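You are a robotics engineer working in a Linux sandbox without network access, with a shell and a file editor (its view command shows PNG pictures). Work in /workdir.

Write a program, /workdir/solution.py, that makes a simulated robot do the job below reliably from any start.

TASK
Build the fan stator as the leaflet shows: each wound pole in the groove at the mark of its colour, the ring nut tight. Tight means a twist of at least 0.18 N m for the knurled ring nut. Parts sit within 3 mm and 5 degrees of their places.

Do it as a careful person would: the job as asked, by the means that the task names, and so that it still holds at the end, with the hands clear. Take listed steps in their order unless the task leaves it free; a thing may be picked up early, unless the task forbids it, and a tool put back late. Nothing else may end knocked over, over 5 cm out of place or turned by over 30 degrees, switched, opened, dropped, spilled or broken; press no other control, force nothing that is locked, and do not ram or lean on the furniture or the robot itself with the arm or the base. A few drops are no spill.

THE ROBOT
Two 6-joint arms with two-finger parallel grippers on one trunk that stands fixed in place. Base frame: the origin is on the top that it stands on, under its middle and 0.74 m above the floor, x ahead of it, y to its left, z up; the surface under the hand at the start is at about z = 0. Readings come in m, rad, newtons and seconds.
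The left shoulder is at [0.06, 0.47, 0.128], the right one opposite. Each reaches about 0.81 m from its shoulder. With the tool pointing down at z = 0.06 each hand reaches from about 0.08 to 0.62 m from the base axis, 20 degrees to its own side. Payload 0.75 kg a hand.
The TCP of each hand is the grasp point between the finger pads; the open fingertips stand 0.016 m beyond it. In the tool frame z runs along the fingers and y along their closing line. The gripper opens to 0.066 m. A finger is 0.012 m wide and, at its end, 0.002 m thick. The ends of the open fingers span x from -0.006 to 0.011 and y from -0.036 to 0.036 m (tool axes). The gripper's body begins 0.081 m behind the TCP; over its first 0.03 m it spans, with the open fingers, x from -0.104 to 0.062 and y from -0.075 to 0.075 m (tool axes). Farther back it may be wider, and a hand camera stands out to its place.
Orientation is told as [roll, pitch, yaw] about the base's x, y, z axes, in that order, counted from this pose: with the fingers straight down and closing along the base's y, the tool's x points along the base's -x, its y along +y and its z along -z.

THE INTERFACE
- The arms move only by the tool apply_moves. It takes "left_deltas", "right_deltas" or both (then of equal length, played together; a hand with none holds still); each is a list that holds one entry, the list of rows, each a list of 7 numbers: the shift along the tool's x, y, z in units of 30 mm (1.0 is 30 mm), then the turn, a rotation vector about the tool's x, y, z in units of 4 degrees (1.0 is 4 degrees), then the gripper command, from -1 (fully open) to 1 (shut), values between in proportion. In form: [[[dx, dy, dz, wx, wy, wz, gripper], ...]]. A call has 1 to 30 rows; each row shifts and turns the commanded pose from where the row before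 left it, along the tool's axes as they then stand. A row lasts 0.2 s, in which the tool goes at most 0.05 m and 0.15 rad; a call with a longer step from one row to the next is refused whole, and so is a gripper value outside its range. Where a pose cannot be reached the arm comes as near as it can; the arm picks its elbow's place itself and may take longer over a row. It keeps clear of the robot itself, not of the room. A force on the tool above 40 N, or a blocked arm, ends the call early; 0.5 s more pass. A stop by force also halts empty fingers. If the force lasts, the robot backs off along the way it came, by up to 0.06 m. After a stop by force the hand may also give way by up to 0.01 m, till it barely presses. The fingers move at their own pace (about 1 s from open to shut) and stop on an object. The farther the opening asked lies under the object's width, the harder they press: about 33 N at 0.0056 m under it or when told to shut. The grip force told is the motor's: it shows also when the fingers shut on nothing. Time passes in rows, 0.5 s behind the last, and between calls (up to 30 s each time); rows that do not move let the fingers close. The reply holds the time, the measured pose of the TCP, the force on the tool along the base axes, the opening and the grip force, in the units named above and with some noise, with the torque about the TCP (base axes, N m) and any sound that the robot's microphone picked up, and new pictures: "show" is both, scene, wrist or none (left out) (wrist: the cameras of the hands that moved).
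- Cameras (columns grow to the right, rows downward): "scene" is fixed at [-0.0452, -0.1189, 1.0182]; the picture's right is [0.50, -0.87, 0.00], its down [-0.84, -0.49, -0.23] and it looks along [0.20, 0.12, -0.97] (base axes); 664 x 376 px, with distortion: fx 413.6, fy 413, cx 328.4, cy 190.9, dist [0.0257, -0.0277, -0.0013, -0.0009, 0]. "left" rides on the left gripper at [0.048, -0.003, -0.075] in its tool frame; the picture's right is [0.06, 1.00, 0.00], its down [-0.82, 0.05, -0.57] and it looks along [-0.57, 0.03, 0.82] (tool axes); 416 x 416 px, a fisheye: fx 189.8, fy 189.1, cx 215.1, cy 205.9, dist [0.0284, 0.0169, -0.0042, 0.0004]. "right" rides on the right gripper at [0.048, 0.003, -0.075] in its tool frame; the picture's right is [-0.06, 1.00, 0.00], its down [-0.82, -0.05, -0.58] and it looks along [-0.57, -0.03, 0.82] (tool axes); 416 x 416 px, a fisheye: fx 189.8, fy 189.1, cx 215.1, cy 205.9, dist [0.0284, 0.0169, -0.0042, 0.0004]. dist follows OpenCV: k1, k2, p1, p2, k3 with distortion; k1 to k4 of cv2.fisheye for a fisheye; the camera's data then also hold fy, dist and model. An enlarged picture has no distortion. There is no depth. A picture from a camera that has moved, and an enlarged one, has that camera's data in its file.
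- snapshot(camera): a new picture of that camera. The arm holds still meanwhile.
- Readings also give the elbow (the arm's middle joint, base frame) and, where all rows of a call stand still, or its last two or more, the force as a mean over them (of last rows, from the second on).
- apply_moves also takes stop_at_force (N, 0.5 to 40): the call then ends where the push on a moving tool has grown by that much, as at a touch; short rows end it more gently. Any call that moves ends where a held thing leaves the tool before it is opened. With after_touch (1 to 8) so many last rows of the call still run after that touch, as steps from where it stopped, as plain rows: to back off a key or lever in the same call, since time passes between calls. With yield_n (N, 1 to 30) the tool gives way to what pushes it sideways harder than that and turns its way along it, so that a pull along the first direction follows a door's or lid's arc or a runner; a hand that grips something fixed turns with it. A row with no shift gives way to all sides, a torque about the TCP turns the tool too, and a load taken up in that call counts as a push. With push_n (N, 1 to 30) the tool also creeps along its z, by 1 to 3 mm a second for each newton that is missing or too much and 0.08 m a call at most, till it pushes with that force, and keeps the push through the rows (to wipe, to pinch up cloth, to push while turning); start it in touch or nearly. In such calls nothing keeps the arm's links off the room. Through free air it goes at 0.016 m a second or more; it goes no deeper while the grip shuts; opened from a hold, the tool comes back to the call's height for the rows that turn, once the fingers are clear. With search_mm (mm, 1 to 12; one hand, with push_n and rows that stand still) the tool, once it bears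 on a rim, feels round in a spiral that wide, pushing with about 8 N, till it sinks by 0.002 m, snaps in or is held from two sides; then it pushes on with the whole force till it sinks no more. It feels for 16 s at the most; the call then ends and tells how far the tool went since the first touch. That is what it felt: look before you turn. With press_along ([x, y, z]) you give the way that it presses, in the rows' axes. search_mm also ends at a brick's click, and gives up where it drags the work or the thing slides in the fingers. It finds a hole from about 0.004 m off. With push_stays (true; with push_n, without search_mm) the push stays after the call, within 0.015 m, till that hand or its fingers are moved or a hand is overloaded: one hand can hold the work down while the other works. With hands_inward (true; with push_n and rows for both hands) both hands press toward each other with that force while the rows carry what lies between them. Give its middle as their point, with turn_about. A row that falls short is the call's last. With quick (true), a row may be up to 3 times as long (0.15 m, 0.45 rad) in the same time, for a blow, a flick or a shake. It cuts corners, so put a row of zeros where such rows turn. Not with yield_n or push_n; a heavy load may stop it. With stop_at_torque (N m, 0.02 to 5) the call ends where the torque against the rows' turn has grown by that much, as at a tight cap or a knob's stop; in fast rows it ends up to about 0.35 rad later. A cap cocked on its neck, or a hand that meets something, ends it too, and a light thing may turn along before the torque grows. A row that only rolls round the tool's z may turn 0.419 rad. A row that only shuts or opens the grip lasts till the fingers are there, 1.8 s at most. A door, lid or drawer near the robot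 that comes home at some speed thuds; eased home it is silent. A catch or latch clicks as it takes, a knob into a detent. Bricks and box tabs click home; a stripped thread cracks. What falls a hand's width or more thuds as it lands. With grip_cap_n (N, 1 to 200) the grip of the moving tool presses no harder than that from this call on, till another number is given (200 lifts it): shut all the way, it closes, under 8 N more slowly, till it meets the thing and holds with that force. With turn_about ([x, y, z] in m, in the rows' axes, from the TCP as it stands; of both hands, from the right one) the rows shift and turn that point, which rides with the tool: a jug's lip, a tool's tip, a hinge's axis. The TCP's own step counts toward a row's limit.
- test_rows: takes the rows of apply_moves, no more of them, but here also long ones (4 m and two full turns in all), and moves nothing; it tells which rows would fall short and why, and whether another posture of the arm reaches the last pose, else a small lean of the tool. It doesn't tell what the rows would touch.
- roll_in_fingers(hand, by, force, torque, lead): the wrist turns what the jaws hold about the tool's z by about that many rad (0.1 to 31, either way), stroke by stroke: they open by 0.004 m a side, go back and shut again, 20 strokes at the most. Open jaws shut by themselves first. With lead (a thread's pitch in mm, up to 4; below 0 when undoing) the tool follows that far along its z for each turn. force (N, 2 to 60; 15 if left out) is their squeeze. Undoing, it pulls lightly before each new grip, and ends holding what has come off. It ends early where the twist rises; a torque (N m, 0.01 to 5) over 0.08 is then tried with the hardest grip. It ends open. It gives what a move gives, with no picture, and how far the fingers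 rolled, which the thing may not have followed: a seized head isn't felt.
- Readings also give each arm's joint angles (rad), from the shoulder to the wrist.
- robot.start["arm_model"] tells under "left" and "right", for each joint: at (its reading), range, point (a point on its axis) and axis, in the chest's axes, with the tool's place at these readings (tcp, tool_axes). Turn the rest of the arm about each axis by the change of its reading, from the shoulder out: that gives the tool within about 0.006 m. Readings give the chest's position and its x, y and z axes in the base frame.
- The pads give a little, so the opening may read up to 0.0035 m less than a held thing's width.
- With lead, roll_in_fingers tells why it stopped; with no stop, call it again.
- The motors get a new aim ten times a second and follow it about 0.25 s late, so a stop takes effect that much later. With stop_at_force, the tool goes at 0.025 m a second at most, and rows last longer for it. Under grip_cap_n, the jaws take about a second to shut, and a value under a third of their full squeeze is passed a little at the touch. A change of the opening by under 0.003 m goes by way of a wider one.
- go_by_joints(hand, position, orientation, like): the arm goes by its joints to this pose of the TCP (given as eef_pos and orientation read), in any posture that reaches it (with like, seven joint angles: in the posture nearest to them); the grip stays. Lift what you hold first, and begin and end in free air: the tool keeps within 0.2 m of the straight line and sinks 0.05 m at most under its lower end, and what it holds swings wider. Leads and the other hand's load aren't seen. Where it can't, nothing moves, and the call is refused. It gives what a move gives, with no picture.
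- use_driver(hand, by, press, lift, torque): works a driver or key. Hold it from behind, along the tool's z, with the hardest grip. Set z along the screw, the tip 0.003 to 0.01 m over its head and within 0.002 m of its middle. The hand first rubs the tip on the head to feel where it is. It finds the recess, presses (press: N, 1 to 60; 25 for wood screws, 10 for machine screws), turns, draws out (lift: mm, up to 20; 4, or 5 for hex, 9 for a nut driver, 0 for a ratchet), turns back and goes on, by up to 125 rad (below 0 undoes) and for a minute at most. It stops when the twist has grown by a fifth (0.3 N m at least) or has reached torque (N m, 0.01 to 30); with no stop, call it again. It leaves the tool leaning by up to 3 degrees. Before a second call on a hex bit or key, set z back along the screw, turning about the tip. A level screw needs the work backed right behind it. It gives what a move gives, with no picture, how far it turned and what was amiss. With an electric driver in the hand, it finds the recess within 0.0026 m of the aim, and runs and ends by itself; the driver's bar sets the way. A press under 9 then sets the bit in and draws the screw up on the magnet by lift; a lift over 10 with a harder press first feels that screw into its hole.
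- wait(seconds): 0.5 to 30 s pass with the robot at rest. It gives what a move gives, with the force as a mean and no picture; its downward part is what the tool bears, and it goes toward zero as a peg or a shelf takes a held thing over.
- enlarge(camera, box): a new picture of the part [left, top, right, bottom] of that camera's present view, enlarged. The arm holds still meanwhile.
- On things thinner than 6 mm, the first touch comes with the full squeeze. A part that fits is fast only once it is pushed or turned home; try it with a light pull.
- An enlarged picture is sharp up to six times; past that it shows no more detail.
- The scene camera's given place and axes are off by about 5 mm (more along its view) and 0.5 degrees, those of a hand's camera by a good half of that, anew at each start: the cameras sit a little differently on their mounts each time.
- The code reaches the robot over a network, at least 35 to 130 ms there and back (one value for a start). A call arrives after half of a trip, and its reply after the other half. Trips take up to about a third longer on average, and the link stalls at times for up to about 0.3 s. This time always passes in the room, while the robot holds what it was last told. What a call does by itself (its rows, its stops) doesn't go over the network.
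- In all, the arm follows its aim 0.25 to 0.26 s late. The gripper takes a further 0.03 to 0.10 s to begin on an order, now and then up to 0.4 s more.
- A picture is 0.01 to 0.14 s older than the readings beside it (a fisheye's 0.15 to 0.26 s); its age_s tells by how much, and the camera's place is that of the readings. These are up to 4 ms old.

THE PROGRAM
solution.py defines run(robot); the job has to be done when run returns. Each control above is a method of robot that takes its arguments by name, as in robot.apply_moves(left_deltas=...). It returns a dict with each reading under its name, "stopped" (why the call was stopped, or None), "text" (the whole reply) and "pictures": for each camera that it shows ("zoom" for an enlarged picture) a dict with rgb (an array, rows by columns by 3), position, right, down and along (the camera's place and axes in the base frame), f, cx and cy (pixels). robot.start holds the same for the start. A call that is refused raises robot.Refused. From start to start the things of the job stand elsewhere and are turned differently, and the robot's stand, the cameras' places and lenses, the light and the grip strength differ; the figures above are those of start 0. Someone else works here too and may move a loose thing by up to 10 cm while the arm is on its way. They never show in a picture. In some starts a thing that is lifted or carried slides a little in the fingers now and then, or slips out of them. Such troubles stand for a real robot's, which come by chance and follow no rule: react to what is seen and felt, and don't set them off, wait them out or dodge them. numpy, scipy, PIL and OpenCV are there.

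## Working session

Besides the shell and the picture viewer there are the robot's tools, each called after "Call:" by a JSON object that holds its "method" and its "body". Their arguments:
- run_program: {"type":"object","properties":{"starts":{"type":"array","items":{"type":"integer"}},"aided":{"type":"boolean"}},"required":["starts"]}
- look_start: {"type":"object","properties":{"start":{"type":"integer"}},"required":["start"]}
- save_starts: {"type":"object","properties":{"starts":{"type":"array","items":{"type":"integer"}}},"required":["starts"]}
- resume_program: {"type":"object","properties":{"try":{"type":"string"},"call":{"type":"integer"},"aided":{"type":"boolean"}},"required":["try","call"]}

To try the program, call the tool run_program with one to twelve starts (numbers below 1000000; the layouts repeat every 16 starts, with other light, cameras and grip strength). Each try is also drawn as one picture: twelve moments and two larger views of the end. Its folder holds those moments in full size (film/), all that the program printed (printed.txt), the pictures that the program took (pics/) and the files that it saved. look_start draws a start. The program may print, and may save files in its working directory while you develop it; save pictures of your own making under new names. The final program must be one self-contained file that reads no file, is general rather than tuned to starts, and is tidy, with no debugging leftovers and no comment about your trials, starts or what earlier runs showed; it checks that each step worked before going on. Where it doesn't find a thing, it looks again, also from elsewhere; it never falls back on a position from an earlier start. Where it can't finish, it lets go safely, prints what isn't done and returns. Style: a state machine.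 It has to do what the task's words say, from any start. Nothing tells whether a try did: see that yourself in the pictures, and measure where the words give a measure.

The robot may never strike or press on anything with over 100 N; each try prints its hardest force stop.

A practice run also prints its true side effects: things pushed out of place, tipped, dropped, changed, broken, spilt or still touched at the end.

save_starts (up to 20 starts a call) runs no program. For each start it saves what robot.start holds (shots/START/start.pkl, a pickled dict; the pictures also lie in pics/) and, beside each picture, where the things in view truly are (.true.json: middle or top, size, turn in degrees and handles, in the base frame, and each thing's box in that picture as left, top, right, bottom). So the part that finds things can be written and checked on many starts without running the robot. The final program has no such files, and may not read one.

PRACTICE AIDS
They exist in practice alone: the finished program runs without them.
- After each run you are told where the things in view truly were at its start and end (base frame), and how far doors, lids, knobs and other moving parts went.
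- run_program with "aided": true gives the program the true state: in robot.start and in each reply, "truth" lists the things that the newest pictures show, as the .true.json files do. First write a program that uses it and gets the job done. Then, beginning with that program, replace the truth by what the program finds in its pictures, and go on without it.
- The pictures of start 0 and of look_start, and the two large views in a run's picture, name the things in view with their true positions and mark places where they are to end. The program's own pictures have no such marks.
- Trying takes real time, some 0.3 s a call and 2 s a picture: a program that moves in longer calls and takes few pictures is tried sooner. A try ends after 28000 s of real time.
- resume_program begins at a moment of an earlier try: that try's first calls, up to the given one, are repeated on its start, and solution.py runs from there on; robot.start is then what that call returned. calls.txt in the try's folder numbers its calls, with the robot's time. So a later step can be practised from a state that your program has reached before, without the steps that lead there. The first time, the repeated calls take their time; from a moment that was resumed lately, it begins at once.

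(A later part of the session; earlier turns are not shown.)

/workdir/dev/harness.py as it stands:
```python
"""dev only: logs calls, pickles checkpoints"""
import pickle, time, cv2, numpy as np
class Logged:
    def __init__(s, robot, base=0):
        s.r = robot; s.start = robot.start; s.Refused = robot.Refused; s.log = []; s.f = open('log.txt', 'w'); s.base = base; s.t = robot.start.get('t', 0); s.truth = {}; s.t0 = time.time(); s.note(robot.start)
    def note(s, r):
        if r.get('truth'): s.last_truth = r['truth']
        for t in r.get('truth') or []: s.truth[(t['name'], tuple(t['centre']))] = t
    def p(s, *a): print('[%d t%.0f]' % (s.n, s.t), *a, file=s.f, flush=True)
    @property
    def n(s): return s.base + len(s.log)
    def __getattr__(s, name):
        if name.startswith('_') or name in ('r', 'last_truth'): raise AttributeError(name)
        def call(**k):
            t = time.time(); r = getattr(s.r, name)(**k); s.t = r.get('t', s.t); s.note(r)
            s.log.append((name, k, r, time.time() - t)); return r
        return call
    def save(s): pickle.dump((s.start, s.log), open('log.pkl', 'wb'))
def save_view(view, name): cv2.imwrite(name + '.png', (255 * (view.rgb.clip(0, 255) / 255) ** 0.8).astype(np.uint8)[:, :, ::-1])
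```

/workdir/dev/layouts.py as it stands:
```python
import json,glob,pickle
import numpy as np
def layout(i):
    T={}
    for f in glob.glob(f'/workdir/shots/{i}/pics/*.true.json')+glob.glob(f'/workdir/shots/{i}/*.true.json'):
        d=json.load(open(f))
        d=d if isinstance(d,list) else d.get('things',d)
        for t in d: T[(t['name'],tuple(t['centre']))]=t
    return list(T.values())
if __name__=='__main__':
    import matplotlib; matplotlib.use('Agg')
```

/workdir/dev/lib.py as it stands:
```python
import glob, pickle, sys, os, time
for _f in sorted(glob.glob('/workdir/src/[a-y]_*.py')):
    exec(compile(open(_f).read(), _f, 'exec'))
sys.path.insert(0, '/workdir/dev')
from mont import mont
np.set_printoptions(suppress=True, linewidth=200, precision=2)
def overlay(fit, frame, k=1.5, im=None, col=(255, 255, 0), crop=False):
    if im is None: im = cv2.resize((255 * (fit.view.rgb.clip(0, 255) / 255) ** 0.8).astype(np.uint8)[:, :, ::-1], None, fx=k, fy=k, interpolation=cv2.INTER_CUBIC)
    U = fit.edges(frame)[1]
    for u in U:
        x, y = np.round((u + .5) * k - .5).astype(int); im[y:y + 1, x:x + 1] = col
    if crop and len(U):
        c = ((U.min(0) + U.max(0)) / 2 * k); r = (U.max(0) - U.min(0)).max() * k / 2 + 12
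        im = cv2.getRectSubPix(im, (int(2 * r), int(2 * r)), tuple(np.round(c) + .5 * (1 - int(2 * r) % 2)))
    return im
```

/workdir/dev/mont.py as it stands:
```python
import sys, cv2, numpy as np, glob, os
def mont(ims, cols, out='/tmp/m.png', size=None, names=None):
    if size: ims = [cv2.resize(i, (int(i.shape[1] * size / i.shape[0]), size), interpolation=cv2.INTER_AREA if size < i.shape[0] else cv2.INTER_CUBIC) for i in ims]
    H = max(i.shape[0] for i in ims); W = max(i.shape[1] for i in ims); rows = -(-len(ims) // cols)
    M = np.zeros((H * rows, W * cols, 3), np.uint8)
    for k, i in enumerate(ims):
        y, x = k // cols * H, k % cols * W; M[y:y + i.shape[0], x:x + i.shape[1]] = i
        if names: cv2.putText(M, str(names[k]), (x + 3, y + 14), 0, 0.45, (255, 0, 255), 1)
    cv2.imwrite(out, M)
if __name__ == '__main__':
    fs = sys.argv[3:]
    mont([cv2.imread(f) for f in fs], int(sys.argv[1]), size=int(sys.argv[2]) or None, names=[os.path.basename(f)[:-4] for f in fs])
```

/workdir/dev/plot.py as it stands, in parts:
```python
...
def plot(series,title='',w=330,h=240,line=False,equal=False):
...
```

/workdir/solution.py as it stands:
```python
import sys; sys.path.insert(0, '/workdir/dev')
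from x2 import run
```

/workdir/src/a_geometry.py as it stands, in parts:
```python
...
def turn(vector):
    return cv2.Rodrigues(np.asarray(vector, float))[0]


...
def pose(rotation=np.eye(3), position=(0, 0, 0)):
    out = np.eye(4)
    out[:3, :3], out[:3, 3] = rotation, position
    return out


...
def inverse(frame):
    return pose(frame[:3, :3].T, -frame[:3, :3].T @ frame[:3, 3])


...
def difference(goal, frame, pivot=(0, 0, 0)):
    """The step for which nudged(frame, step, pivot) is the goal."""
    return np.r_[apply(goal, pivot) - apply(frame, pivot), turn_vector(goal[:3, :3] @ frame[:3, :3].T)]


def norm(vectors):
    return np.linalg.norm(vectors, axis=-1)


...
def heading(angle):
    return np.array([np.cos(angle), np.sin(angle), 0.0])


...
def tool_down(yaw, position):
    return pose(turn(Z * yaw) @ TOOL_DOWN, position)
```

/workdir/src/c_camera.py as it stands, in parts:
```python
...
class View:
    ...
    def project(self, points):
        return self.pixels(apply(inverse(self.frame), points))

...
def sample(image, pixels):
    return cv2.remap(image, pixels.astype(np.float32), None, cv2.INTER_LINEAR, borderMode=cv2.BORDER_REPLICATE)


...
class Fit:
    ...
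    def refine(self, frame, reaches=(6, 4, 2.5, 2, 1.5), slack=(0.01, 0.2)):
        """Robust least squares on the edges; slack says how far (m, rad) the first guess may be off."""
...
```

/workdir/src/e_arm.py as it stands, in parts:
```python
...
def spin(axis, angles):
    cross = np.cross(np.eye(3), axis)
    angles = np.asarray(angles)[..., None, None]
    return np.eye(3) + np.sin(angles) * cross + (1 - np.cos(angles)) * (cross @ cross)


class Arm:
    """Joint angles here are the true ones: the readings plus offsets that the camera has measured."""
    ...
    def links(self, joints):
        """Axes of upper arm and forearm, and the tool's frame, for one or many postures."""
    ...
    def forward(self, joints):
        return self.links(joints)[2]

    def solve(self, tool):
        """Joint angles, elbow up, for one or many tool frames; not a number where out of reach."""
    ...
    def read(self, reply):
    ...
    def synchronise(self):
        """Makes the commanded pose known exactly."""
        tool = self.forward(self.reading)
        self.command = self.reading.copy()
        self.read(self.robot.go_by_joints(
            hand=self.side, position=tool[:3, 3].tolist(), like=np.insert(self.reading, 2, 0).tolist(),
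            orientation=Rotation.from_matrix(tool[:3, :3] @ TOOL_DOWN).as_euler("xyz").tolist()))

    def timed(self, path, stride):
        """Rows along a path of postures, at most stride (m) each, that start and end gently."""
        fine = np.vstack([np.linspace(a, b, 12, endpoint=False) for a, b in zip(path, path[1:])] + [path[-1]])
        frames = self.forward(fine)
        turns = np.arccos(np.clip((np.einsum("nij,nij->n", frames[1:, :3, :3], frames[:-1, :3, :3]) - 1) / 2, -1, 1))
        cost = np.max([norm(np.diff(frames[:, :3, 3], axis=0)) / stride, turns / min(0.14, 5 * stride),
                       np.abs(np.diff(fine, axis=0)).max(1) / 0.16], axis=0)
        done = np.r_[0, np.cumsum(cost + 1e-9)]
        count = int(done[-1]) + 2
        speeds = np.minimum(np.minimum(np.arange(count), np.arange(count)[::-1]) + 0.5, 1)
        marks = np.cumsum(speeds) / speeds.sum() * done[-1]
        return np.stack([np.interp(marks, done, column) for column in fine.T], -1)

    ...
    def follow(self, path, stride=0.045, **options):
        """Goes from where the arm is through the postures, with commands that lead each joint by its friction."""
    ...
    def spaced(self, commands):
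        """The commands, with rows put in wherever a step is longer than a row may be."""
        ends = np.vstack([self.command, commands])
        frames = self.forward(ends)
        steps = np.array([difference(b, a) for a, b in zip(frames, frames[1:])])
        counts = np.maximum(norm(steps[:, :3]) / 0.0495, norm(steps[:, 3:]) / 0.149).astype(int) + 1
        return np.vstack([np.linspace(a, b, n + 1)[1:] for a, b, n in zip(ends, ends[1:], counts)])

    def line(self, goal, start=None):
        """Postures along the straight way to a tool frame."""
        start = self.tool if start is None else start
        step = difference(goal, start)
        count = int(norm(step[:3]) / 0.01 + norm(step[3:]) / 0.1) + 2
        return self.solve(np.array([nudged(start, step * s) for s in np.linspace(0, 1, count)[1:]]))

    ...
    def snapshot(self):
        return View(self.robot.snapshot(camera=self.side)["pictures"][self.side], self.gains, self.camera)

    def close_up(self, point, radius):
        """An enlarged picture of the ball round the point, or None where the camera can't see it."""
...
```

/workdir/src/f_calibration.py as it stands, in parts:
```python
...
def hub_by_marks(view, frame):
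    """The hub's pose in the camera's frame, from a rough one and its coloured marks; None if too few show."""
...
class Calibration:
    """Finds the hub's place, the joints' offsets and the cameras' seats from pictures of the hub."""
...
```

```bash
cd /workdir/dev; cat ../runs/010_start*/log.txt; cat > k2.py <<'E'
from lib import *
from plot import plot
import types
A=[]
for run in sorted(glob.glob('/workdir/runs/010*')):
    D=pickle.load(open(run+'/D.pkl','rb')); s,l=pickle.load(open(run+'/log.pkl','rb')); arms={h:Arm(types.SimpleNamespace(start=s),h) for h in ('left','right')}
    print(run)
    for name in ('one','ramp','soft','dither','slowdither'):
        E=np.array([d[5]-d[4] for d in D if d[0]==name])*1e3
        if len(E): print('%-10s'%name,np.round(E.mean(0),1),np.round(E.std(0),1))
    for h,a in arms.items():
        M=[]
        for d in D:
            if d[0][0]=='near' and d[1]==h:
                q=d[5]; up,fo,T=a.links(q); el=a.shoulder+up@UPPER_ARM; wr=el+fo[:,2]*FOREARM; cm=wr+T[:3,2]*.08
                ax=[Z*a.signs[0],up[:,1],up[:,1],fo[:,2]*a.signs[3],fo@spin(Z,q[3]*a.signs[3])[:,1],T[:3,2]*a.signs[5]]; pt=[a.shoulder,a.shoulder,el,wr,wr,wr]
                ms=[(1,.79,a.shoulder*.3+el*.7),(2,.32,el*.6+wr*.4),(3,.41,el*.17+wr*.83),(5,.75,cm)]
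                g=[sum(m*9.81*ax[j]@np.cross(c-pt[j],-Z) for k,m,c in ms if k>=j) for j in range(6)]
                M.append(np.r_[(d[5]-d[4])*1e3,d[0][1],g])
        if M: A.append(np.array(M))
ims=[]
for j in range(6): ims.append(plot([(M[:,12+j] if 0<j<5 else M[:,6+j]+np.random.rand(len(M))*.5,M[:,j]) for M in A],f'J{j+1} lag vs gravity torque',520,330))
mont(ims,3)
for M in A:
    out=[]
    for j in range(6):
        B=np.c_[np.ones(len(M)),M[:,12+j],-M[:,6+j],-M[:,6+j]*np.abs(M[:,12+j])]; B=B[:,[0,2]] if j in(0,5) else B
        x=np.linalg.lstsq(B,M[:,j],rcond=None)[0]; out.append(f'J{j+1} {np.round(x,1)} s{np.std(B@x-M[:,j]):.1f}')
    print(' '.join(out))
E
python3 k2.py
```

```text
[142 t305] real 134.2089056968689
[50 t56] real 27.196778535842896
[142 t309] real 136.1702163219452
/workdir/runs/010_start10
one        [-2.9 -1.8 24.  -3.4 -9.7 -2.3] [1.  2.7 3.9 1.9 3.9 2.5]
ramp       [-2.4 -1.  24.  -2.4 -8.6 -2. ] [1.2 2.3 3.7 2.2 3.5 2.1]
soft       [-2.6  0.9 21.9 -2.8 -7.4 -5.3] [0.5 1.9 2.2 1.  1.7 2.3]
dither     [-0.9 19.1 13.4  1.7 -4.3 -3.4] [0.7 1.9 2.2 1.4 2.5 0.9]
slowdither [-1.9 25.2 11.5  1.  -5.  -2.8] [0.9 2.2 3.9 0.7 2.5 2. ]
/workdir/runs/010_start13
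/workdir/runs/010_start6
one        [-1.5  1.9 18.7 -4.4 -7.2 -1.8] [1.9 2.6 3.7 1.2 2.8 3. ]
ramp       [ -3.9   0.6  23.7  -2.5 -11.3  -4.4] [1.1 3.1 3.8 1.1 3.  2.2]
soft       [ -3.8   1.8  22.7  -2.4 -11.   -5.5] [1.1 1.9 3.2 1.4 2.2 2.5]
dither     [-0.8 19.1 13.7  1.8 -6.4 -3.1] [2.  3.4 3.4 1.4 2.6 2.4]
slowdither [-1.5 28.8  7.6 -0.3 -4.2 -4.7] [1.5 2.7 4.6 1.3 2.6 1.7]
J1 [-0.8  2.8] s1.5 J2 [ 0.2  3.1 18.5 -0.5] s2.4 J3 [-23.6   9.5   5.9   0.9] s4.0 J4 [-0.1 24.5  2.4  9. ] s2.1 J5 [-2.  -0.9  5.4 -5.8] s3.4 J6 [0.1 3.8] s3.1
J1 [-0.1  3.6] s1.4 J2 [ 6.9  2.2 16.9 -0.2] s2.2 J3 [ 68.1 -18.4  57.9 -15.2] s2.8 J4 [ 0.1 13.3  3.7 -1.9] s2.0 J5 [ 0.8 16.5  5.  -3.3] s2.9 J6 [-1.   2.5] s2.5
J1 [0. 0.] s0.0 J2 [0. 0. 0. 0.] s0.0 J3 [0. 0. 0. 0.] s0.0 J4 [0. 0. 0. 0.] s0.0 J5 [0. 0. 0. 0.] s0.0 J6 [0. 0.] s0.0
J1 [-0.5  3.1] s2.4 J2 [ 1.2  2.9 18.8 -0.6] s2.4 J3 [-84.2  27.  -37.7  13.3] s4.5 J4 [ 0.2 11.5  2.3 -0.3] s2.5 J5 [-2.1 -4.2  4.5 -4.2] s4.3 J6 [0.3 2.9] s4.1
J1 [0.5 2.5] s1.9 J2 [ 7.9  2.1 11.1  0.7] s2.6 J3 [23.  -5.3 33.  -7.9] s3.7 J4 [ 0.3 12.5  3.3  0.1] s1.7 J5 [ 0.7  9.   3.2 10.9] s3.6 J6 [-0.6  3.5] s3.0
```

View /tmp/m.png

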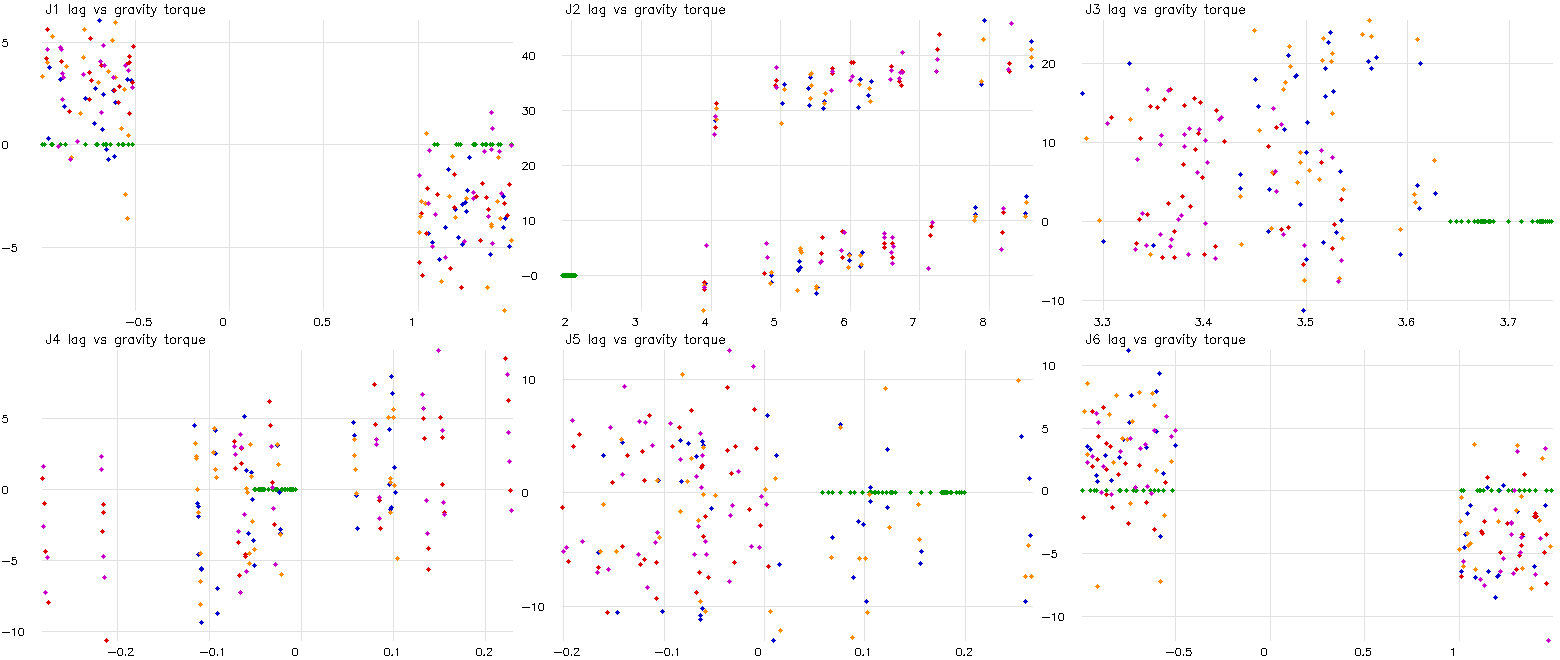

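```bash
cd /workdir/dev; cat > k3.py <<'E'
from lib import *
import types
s,l=pickle.load(open('/workdir/runs/010_start13/log.pkl','rb'))
print(s['left_eef_pos'],s['left_joint angles'],s['right_eef_pos'])
for n,k,r,t in l[:7]: print(n,list(k),r['stopped'],r['left_eef_pos'],r['left_joint angles'],r['left_wrist_force'],r['right_eef_pos'])
print(l[1][2]['text'])
for run in ('010_start10','010_start6'):
    D=pickle.load(open(f'/workdir/runs/{run}/D.pkl','rb')); a=Arm(types.SimpleNamespace(start=s),'left')
    for name in ('one','ramp','soft','dither','slowdither'):
        E=np.array([difference(a.forward(d[5]),a.forward(d[4])) for d in D if d[0]==name])*1e3; print(name,E.std(0))
    print(np.round(np.array([np.r_[d[5]-d[4],d[4]-D[50][4]] for d in D if d[0] in('soft',)])*1e3,1))
E
python3 k3.py
```

```text
[0.2244, 0.4704, 0.1279] [0.005, -0.937, 0.0, 2.642, -0.009, 1.059, 0.0] [0.3625, -0.4149, 0.3101]
go_by_joints ['hand', 'position', 'like', 'orientation'] None [0.2242, 0.4703, 0.1277] [0.005, -0.937, 0.0, 2.642, -0.007, 1.059, 0.0] [0.8, -0.1, 0.3] [0.3626, -0.4148, 0.3101]
apply_moves ['left_deltas'] stopped in row 6 (left hand): the arm was blocked (upper arm on something outside); the commanded pose is now the measured one [0.2846, 0.4518, 0.2057] [0.073, -0.494, 0.0, 2.117, 0.009, 1.442, 0.077] [0.7, 0.1, 0.2] [0.3626, -0.415, 0.3101]
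go_by_joints ['hand', 'position', 'like', 'orientation'] None [0.2845, 0.4523, 0.2044] [0.073, -0.494, 0.0, 2.121, 0.007, 1.438, 0.077] [-0.2, 0.2, -0.1] [0.3626, -0.415, 0.31]
apply_moves ['right_deltas'] None [0.2845, 0.4524, 0.2045] [0.072, -0.494, 0.0, 2.121, 0.007, 1.438, 0.077] [0.4, 0.3, -0.2] [0.3574, -0.4207, 0.1967]
apply_moves ['left_deltas'] stopped in row 2 (left hand): the arm was blocked (upper arm on something outside); the commanded pose is now the measured one [0.2869, 0.4518, 0.2096] [0.072, -0.494, 0.0, 2.103, 0.009, 1.443, 0.089] [0.3, 0.8, 1.1] [0.3588, -0.4207, 0.1963]
apply_moves ['left_deltas'] stopped in row 2 (left hand): the arm was blocked (upper arm on something outside); the commanded pose is now the measured one [0.2891, 0.4515, 0.2156] [0.072, -0.494, 0.0, 2.084, 0.01, 1.454, 0.105] [0.1, 0.8, 2.0] [0.3588, -0.4207, 0.1964]
apply_moves ['left_deltas'] stopped in row 2 (left hand): the arm was blocked (upper arm on something outside); the commanded pose is now the measured one [0.2908, 0.4508, 0.2188] [0.072, -0.494, 0.0, 2.073, 0.014, 1.454, 0.133] [1.4, -0.2, 1.9] [0.3588, -0.4207, 0.1964]
t: 2.7
left_eef_pos: [0.2846, 0.4518, 0.2057]
left_orientation: [-0.015, -0.077, 0.005]
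left_wrist_force: [0.7, 0.1, 0.2]
left_wrist_torque: [0.0, 0.09, -0.01]
left_opening: 0.0661
left_grip_force: 0.1
left_joint angles: [0.073, -0.494, 0.0, 2.117, 0.009, 1.442, 0.077]
left_elbow: [-0.0291, 0.477, 0.4199]
right_eef_pos: [0.3626, -0.415, 0.3101]
right_orientation: [-0.003, 0.005, -0.001]
right_wrist_force: [0.7, 0.0, 0.1]
right_wrist_torque: [0.0, 0.03, 0.0]
right_opening: 0.0661
right_grip_force: 0.1
right_joint angles: [0.182, -0.134, 0.0, 1.445, -0.002, 1.836, 0.182]
right_elbow: [0.0791, -0.4669, 0.4331]
left joints allow a turn about the tool's z of: [3.142, -2.967]
the left upper arm leant on something, up to 47 N
chest position: [-0.0, 0.0, 0.1281]
chest axes: [[1.0, -0.0002, -0.0001], [0.0002, 1.0, -0.0004], [0.0001, 0.0004, 1.0]]
hardest press of base, trunk or arm so far: 46 N
stops so far: 1
stopped in row 6 (left hand): the arm was blocked (upper arm on something outside); the commanded pose is now the measured one
one [0.37 0.4  0.64 3.18 1.66 2.82]
ramp [0.34 0.36 0.16 2.   2.55 1.62]
soft [0.31 0.24 0.39 1.71 0.91 2.36]
dither [0.24 0.41 0.57 1.75 1.64 1.52]
slowdither [0.55 0.62 0.83 2.26 0.71 2.24]
[[ -3.   -1.2  24.2  -1.7  -8.8  -6.6   2.2   1.1  -4.6   4.5  -0.8  -1.4]
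 [ -2.5  -2.1  24.1  -2.7  -9.4  -7.1   2.2   3.6  -5.4   3.8   0.3  -4.1]
 [ -3.8   1.2  21.8  -1.9  -8.   -5.1  -0.7   1.6  -7.1   0.7  -1.5  -1.1]
 [ -3.1  -0.1  23.4  -2.2  -8.7  -4.1   2.7  -1.6  -2.3   4.    6.4  -0.3]
 [ -2.3   0.5  20.9  -1.6  -6.3 -10.2  -0.7   5.1  -0.2   1.5   4.6   0.3]
 [ -1.9   0.1  24.6  -3.3  -7.8  -6.1  -0.3   4.2  -2.3  -0.2   4.7  -2.5]
 [ -2.2   3.8  18.5  -3.3  -3.7  -2.5  -3.3   0.4  -7.4   1.3   2.   -3.7]
 [ -2.5   3.4  18.9  -4.3  -5.7  -3.8   0.6  -1.8  -0.5   2.9   5.1   0.1]
 [ -2.4   2.2  20.6  -4.2  -8.2  -2.6   0.6  -2.4  -2.3   2.    5.1  -2.8]]
one [0.98 0.53 0.65 1.44 1.23 2.74]
ramp [0.69 0.52 0.57 1.76 1.46 1.88]
soft [0.52 0.35 0.49 1.25 1.29 2.44]
dither [0.96 0.8  1.37 1.99 1.82 1.13]
slowdither [0.78 0.72 1.48 3.26 1.23 2.06]
[[ -3.2   2.8  23.4  -3.2 -10.8  -3.6   2.2   1.1  -4.6   4.5  -0.8  -1.4]
 [ -4.1   0.3  24.9  -2.  -11.8  -1.8   2.2   3.6  -5.4   3.8   0.3  -4.1]
 [ -5.2   0.   25.7  -2.1 -14.4 -10.4  -0.7   1.6  -7.1   0.7  -1.5  -1.1]
 [ -4.1   5.4  18.5  -3.   -8.8  -5.1   2.7  -1.6  -2.3   4.    6.4  -0.3]
 [ -3.6   2.3  19.6  -2.8  -8.4  -8.4  -0.7   5.1  -0.2   1.5   4.6   0.3]
 [ -5.7   2.3  19.7  -1.3  -9.   -5.2  -0.3   4.2  -2.3  -0.2   4.7  -2.5]
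 [ -2.   -1.1  28.7  -5.3 -15.   -5.   -3.3   0.4  -7.4   1.3   2.   -3.7]
 [ -2.8   0.4  23.6  -0.3 -10.5  -6.5   0.6  -1.8  -0.5   2.9   5.1   0.1]
 [ -3.1   3.8  20.3  -1.2 -10.5  -3.7   0.6  -2.4  -2.3   2.    5.1  -2.8]]
```

View /workdir/runs/010_start13/film.png

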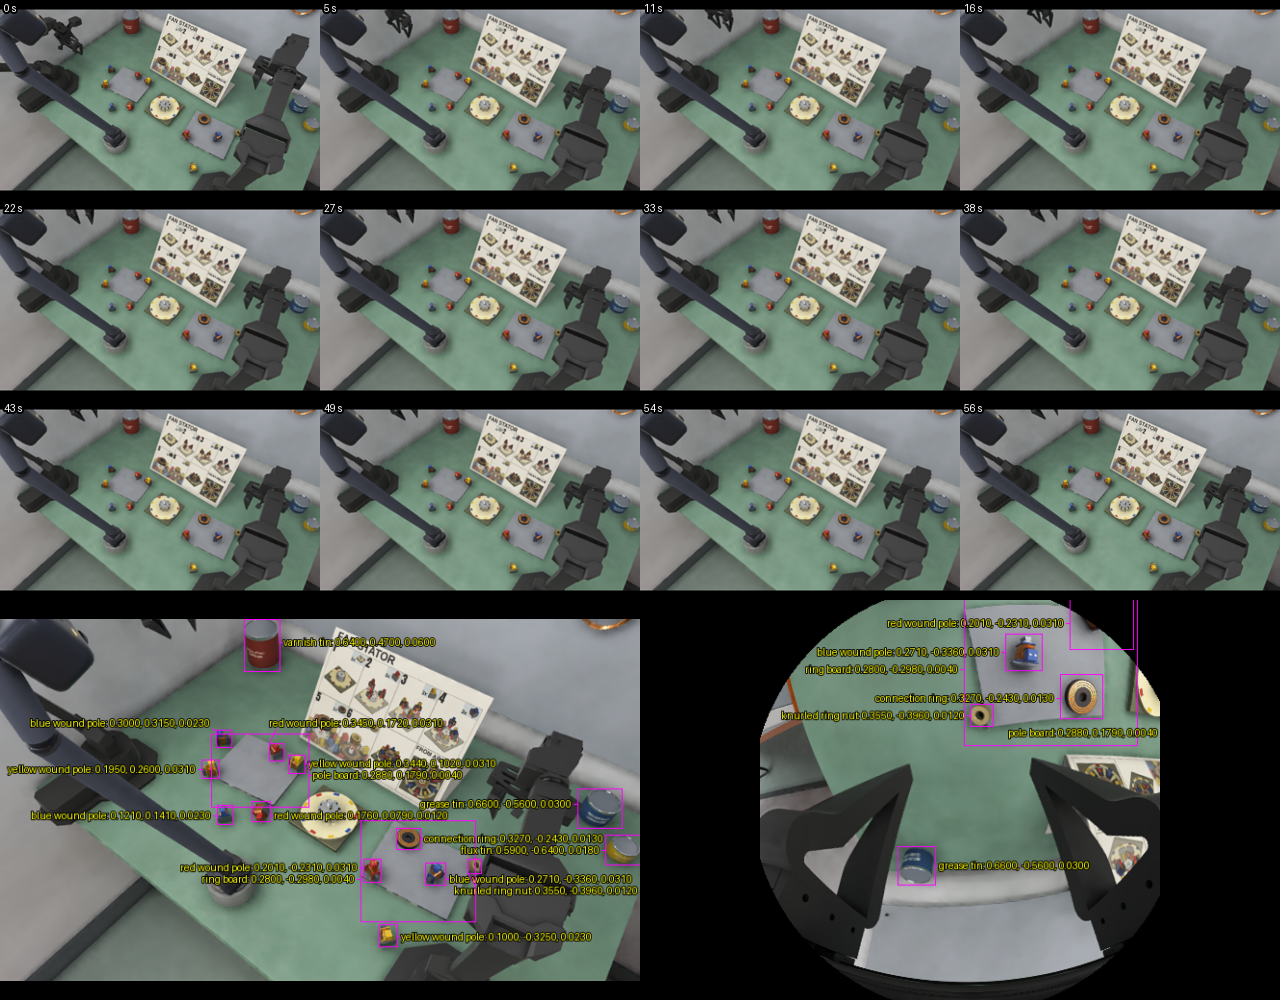

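```bash
cd /workdir; ls shots/13 shots/13/pics runs/010_start13 runs/010_start13/film; cat dev/walls.py | head -40; python3 - <<'E'
import sys; sys.path.insert(0,'/workdir/dev')
from layouts import *
for i in range(16):
    s=pickle.load(open(f'/workdir/shots/{i}/start.pkl','rb')); L=layout(i)
    f=lambda n:[t['centre'][:2] for t in L if n in t['name']]
    print(i,f('hub'),f('varnish'),f('flux'),f('leaflet'),'L',s['left_eef_pos'],np.round(s['left_joint angles'],2)[[0,1,3]],'R',s['right_eef_pos'],np.round(s['right_joint angles'],2)[[0,1,3]],np.round(s['pictures']['scene']['position'],2))
E
```

```text
runs/010_start13:
D.pkl
calls.txt
film
film.png
log.pkl
log.txt
pics
printed.txt
solution.py

runs/010_start13/film:
00_0s.png
01_5s.png
02_11s.png
03_16s.png
04_22s.png
05_27s.png
06_33s.png
07_38s.png
08_43s.png
09_49s.png
10_54s.png
11_56s.png

shots/13:
pics
start.pkl

shots/13/pics:
000_left.json
000_left.png
000_left.true.json
000_right.json
000_right.png
000_right.true.json
000_scene.json
000_scene.png
000_scene.true.json
import sys; sys.path.insert(0,'/workdir/dev')
from base import *
from mont import mont
ims=[]
for i,hub in [(3,(.27,-.01)),(7,(.27,-.01)),(1,(.22,.04)),(11,(.22,.04))]:
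    s=pickle.load(open(f'shots/{i}/start.pkl','rb')); p=s['pictures']['scene']
    xs=np.arange(0.85,-0.45,-0.0035); ys=np.arange(0.85,-1.1,-0.0035)
    X,Y=np.meshgrid(xs,ys,indexing='ij'); P=np.c_[X.ravel(),Y.ravel(),0*X.ravel()]
    u=project(p,P).reshape(*X.shape,2).astype(np.float32)
    im=cv2.remap(p['rgb'][:,:,::-1].copy(),u[...,0],u[...,1],cv2.INTER_LINEAR)
    for y in np.arange(-1,0.81,0.2):
        c=int((0.85-y)/0.0035); cv2.line(im,(c,0),(c,999),(255,255,255),1); cv2.putText(im,'%.1f'%y,(c,12),0,0.4,(0,0,255))
    for x in np.arange(-.4,0.81,0.2):
        c=int((0.85-x)/0.0035); cv2.line(im,(0,c),(999,c),(255,255,255),1); cv2.putText(im,'%.1f'%x,(0,c),0,0.4,(0,0,255))
    ims.append(im)
mont(ims,2)
0 [[0.22, 0.04]] [] [] [[0.48, 0.044]] L [0.3517, 0.0443, 0.216] [0.97 0.67 0.6 ] R [0.2882, -0.2067, 0.2892] [ 0.86 -0.01  1.38] [-0.05 -0.12  1.02]
1 [[0.22, 0.04]] [] [] [[0.474, 0.031]] L [0.3396, 0.1015, 0.2183] [0.92 0.38 1.08] R [0.3495, -0.2302, 0.2197] [0.69 0.06 1.52] [-0.08 -0.23  1.05]
2 [[0.22, 0.04]] [] [[0.54, -0.54]] [[0.481, 0.055]] L [0.3312, 0.1264, 0.2577] [0.9  0.3  1.06] R [0.396, -0.4704, 0.2543] [-0.   -0.07  1.57] [-0.06 -0.32  1.11]
3 [] [[0.64, 0.52]] [] [] L [0.3955, 0.4695, 0.2041] [ 0.   -0.07  1.73] R [0.2559, -0.3991, 0.3276] [ 0.35 -0.44  1.66] [-0.05 -0.    1.14]
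4 [[0.27, -0.01]] [] [[0.59, -0.59]] [[0.524, 0.01]] L [0.2902, 0.0011, 0.2168] [1.12 0.73 0.49] R [0.3363, -0.4233, 0.2923] [ 0.17 -0.24  1.61] [-0.02 -0.18  1.04]
5 [[0.27, 0.09]] [] [] [[0.53, 0.076]] L [0.3033, 0.1837, 0.2495] [0.87 0.07 1.42] R [0.3369, -0.1088, 0.2177] [0.92 0.35 1.12] [-0.35  0.56  0.76]
6 [[0.27, -0.01]] [] [] [[0.5, -0.01]] L [0.2901, 0.008, 0.2165] [1.11 0.67 0.6 ] R [0.3421, -0.2418, 0.2628] [0.68 0.03 1.42] [-0.13 -0.06  0.94]
7 [[0.27, -0.01]] [] [] [[0.491, -0.005]] L [0.2898, 0.015, 0.2172] [1.1  0.62 0.68] R [0.284, -0.3076, 0.3467] [ 0.63 -0.19  1.38] [-0.03  0.11  1.07]
8 [[0.22, 0.04]] [] [] [[0.469, 0.048]] L [0.3295, 0.1309, 0.2449] [0.9  0.28 1.15] R [0.3706, -0.1933, 0.2183] [0.73 0.2  1.34] [-0.42 -0.52  0.49]
9 [[0.22, 0.09]] [[0.59, 0.62]] [] [[0.48, 0.088]] L [0.3394, 0.2901, 0.2193] [ 0.57 -0.08  1.7 ] R [0.3412, -0.0963, 0.2416] [0.93 0.42 0.93] [-0.4  -0.47  0.49]
10 [[0.27, 0.09]] [] [] [[0.51, 0.088]] L [0.2954, 0.196, 0.2933] [0.86 0.04 1.31] R [0.3466, -0.0744, 0.2429] [0.94 0.54 0.74] [-0.21 -0.43  0.74]
11 [[0.22, 0.04]] [] [] [[0.443, 0.02]] L [0.3515, 0.0451, 0.2166] [0.97 0.66 0.61] R [0.3662, -0.2016, 0.2197] [0.72 0.17 1.38] [-0.13 -0.1   1.02]
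12 [[0.27, -0.01]] [] [] [[0.526, 0.008]] L [0.3522, 0.0384, 0.2167] [0.98 0.72 0.51] R [0.3274, -0.2608, 0.2828] [ 0.66 -0.04  1.44] [-0.15 -0.11  1.01]
13 [] [[0.64, 0.47]] [[0.59, -0.64]] [] L [0.2244, 0.4704, 0.1279] [ 0.   -0.94  2.64] R [0.3625, -0.4149, 0.3101] [ 0.18 -0.13  1.44] [-0.27 -0.43  0.92]
14 [] [[0.59, 0.47]] [] [] L [0.2978, 0.4697, 0.2045] [ 0.   -0.73  2.34] R [0.3299, -0.3841, 0.3381] [ 0.31 -0.18  1.4 ] [-0.44 -0.53  0.75]
15 [[0.27, -0.01]] [] [] [[0.538, -0.014]] L [0.282, 0.0697, 0.2736] [1.06 0.42 0.83] R [0.2893, -0.2037, 0.3077] [0.86 0.02 1.28] [-0.47 -0.47  0.47]
```

```bash
cd /workdir; python3 - <<'E'
import sys; sys.path.insert(0,'/workdir/dev')
from mont import *
mont([cv2.imread(f'shots/{i}/pics/000_scene.png') for i in (13,14,15,8)],2,names=[13,14,15,8])
E
```

```text
(no output)
```

View /tmp/m.png

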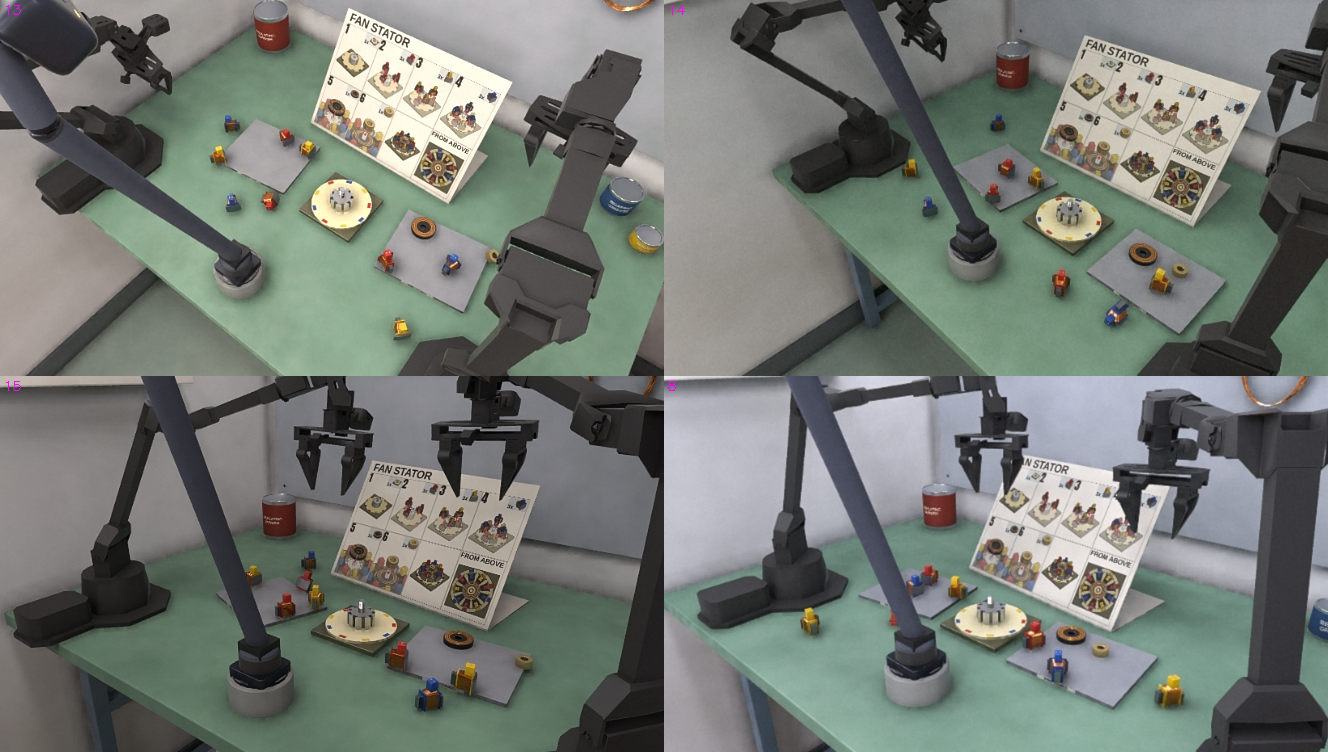

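```bash
cd /workdir
python3 - <<'E'
s=open('src/e_arm.py').read()
s=s.replace("np.maximum(norm(steps[:, :3]) / 0.0495, norm(steps[:, 3:]) / 0.149)","np.maximum(norm(steps[:, :3]) / 0.047, norm(steps[:, 3:]) / 0.142)")
s=s.replace("turns / min(0.14, 5 * stride)","turns / min(0.135, 5 * stride)")
open('src/e_arm.py','w').write(s)
E
cat > dev/x3.py <<'E'
from lib import *
from harness import *
def run(robot):
    R = Logged(robot); V = []
    try:
        a = Arm(R, 'right'); a.synchronise(); R.snapshot(camera='scene')
        cal = Calibration([a, Arm(R, 'left')], pose(turn(Z * np.pi), [.27, -.06, 0]))
        for yaw, H, d, tilt in ((60, .16, .04, 0), (0, .19, .06, -12), (-80, .14, .0, 0), (140, .14, .06, 12), (205, .15, .0, 8)):
            T = tool_down(yaw * DEG, cal.hub[:3, 3] + Z * H - d * heading(yaw * DEG)) @ pose(turn(Y * tilt * DEG))
            a.follow([a.solve(T)])
            v = a.close_up(cal.hub[:3, 3], 0.09); f = hub_by_marks(v, inverse(v.frame) @ cal.hub)
            if f is None: R.p('no marks'); continue
            F = Fit(v, HUB); f = F.refine(f); cal.add(a, f)
        for i, (p, yaw) in enumerate((([.3, -.1, .3], 100), ([.22, .1, .2], 110), ([.22, .1, .55], 110), ([.15, .05, .42], 90), ([.3, .15, .42], 120))):
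            T = tool_down(yaw * DEG, p) @ pose(turn(-Y * 50 * DEG)); q = a.solve(T); R.p(q)
            if np.isnan(q).any(): continue
            if abs(q[3]) > 2: continue
            a.follow([q]); v = a.snapshot(); save_view(v, f's{i}'); V.append(v)
            v = a.close_up(np.array([.0, .55, .45]), .33); save_view(v, f'z{i}'); V.append(v)
    finally:
        pickle.dump(V, open('V.pkl', 'wb')); R.save()
E
sed -i 's/from x2/from x3/' solution.py
```

```text
(no output)
```

Call:
{"method": "run_program", "body": {"starts": [13], "aided": true}}

```text
start 13: the program ran to its end; ended at 30 s after 21 calls; force stops 0; side effects: none; picture: runs/011_start13/film.png
truly, at the start (base frame, m): red wound pole middle [0.345, 0.172, 0.031], turned -105.0 degrees; yellow wound pole middle [0.195, 0.26, 0.031], turned -30.0 degrees; blue wound pole middle [0.271, -0.336, 0.031], turned -6.0 degrees; red wound pole middle [0.176, 0.079, 0.012], turned -65.0 degrees; yellow wound pole middle [0.1, -0.325, 0.023], turned -131.0 degrees; blue wound pole middle [0.3, 0.315, 0.023], turned 124.0 degrees; red wound pole middle [0.201, -0.231, 0.031], turned 54.0 degrees; yellow wound pole middle [0.344, 0.102, 0.031], turned -84.0 degrees; blue wound pole middle [0.121, 0.141, 0.023], turned -129.0 degrees; connection ring middle [0.327, -0.243, 0.013], turned -19.0 degrees; knurled ring nut middle [0.355, -0.396, 0.012], turned 92.0 degrees; pole board middle [0.288, 0.179, 0.004], turned -83.0 degrees; ring board middle [0.28, -0.298, 0.004], turned -84.0 degrees; varnish tin middle [0.64, 0.47, 0.06], turned -78.0 degrees; grease tin middle [0.66, -0.56, 0.03], turned -78.0 degrees; flux tin middle [0.59, -0.64, 0.018], turned -78.0 degrees
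truly, at the end (base frame, m): red wound pole middle [0.345, 0.172, 0.031], turned -105.0 degrees; yellow wound pole middle [0.195, 0.26, 0.031], turned -30.0 degrees; blue wound pole middle [0.271, -0.336, 0.031], turned -6.0 degrees; red wound pole middle [0.176, 0.079, 0.012], turned -65.0 degrees; yellow wound pole middle [0.1, -0.325, 0.023], turned -131.0 degrees; blue wound pole middle [0.3, 0.315, 0.023], turned 124.0 degrees; red wound pole middle [0.201, -0.231, 0.031], turned 54.0 degrees; yellow wound pole middle [0.344, 0.102, 0.031], turned -84.0 degrees; blue wound pole middle [0.121, 0.141, 0.023], turned -129.0 degrees; connection ring middle [0.327, -0.243, 0.013], turned -19.0 degrees; pole board middle [0.288, 0.179, 0.004], turned -83.0 degrees; varnish tin middle [0.64, 0.47, 0.06], turned -78.0 degrees; stator hub stand middle [0.27, -0.06, 0.034], turned -90.0 degrees
```

```bash
cd /workdir/runs/011_start13; cat log.txt; python3 ../../dev/mont.py 4 416 s?.png z?.png
```

```text
[12 t21] [ 0.69 -0.05  1.63  0.81  1.18 -1.23]
[15 t25] [ 1.11  0.43  1.29  0.79  0.9  -1.15]
[18 t28] [1.11  nan  nan  nan  nan  nan]
[18 t28] [ 1.33  0.17  0.93  0.2   1.19 -0.23]
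[21 t30] [0.99  nan  nan  nan  nan  nan]
```

View /tmp/m.png

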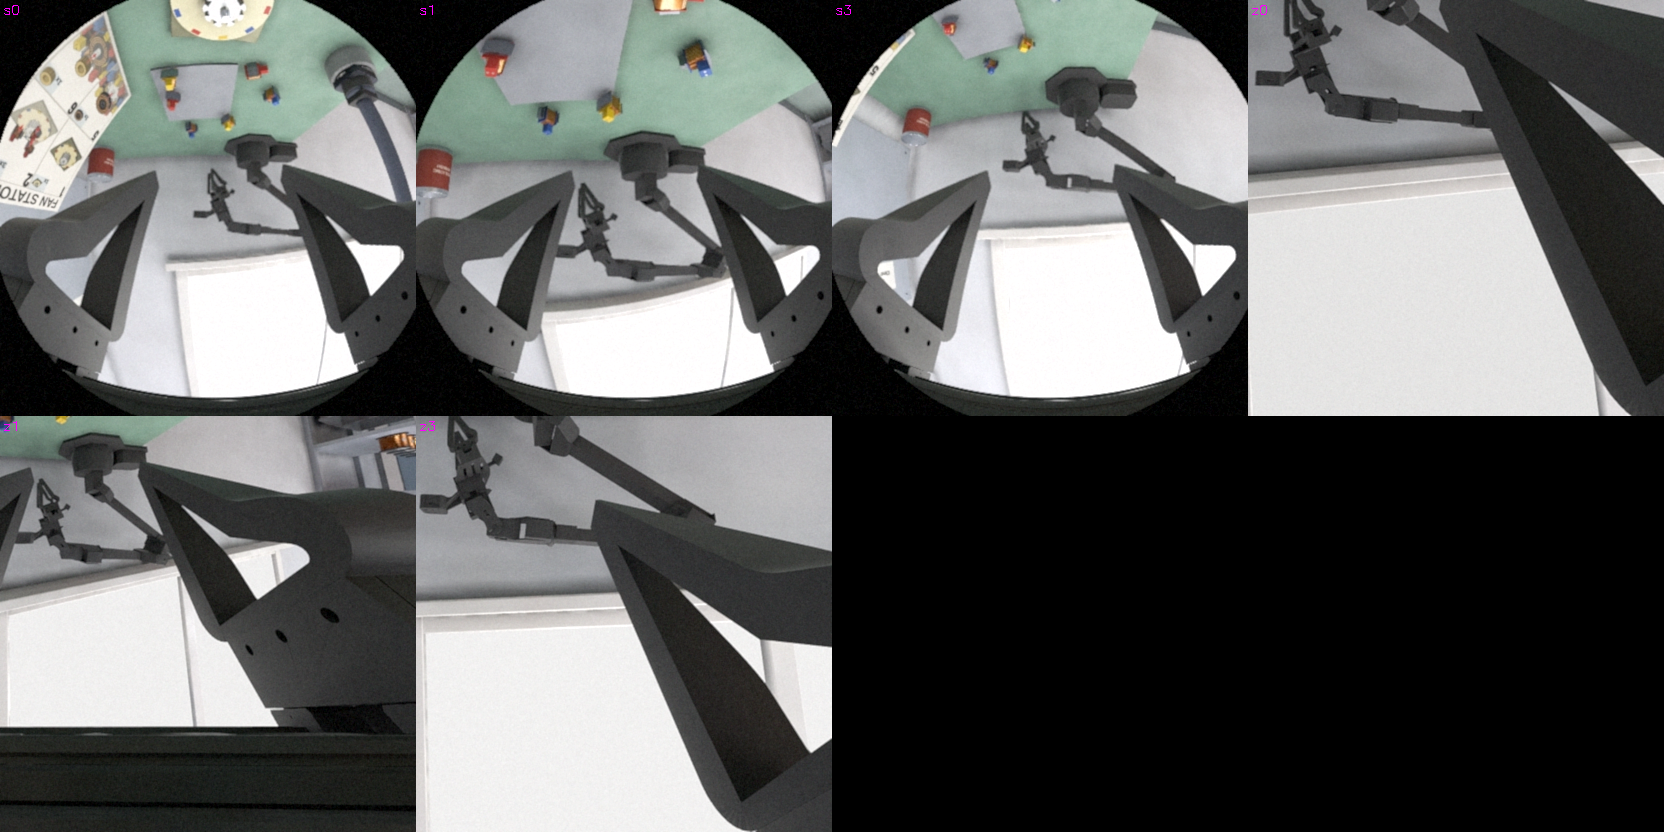

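```bash
cd /workdir/runs/011_start13; python3 - <<'E'
import sys; sys.path.insert(0,'/workdir/dev')
from lib import *
V=pickle.load(open('V.pkl','rb'))
# rectify on plane y=0.53, and draw a metric grid
ims=[]
for v in V[0::2]:
    xs=np.arange(-.45,.65,.0013); zs=np.arange(.6,-.02,-.0013); Xg,Zg=np.meshgrid(xs,zs)
    im=sample(v.rgb,v.project(np.stack([Xg,0*Xg+.52,Zg],-1))).clip(0,255).astype(np.uint8)[:,:,::-1].copy()
    for x in np.arange(-.4,.65,.1): c=int((x+.45)/.0013); cv2.line(im,(c,0),(c,999),(255,200,0)); cv2.putText(im,'%.1f'%x,(c,470),0,.4,(0,0,255))
    for z in np.arange(0,.6,.1): c=int((.6-z)/.0013); cv2.line(im,(0,c),(999,c),(255,200,0)); cv2.putText(im,'%.1f'%z,(0,c),0,.4,(0,0,255))
    cv2.putText(im,str(np.round(v.frame[:3,3],3)),(20,20),0,.5,(0,0,255)); ims.append(im)
mont(ims,2)
E
```

```text
(no output)
```

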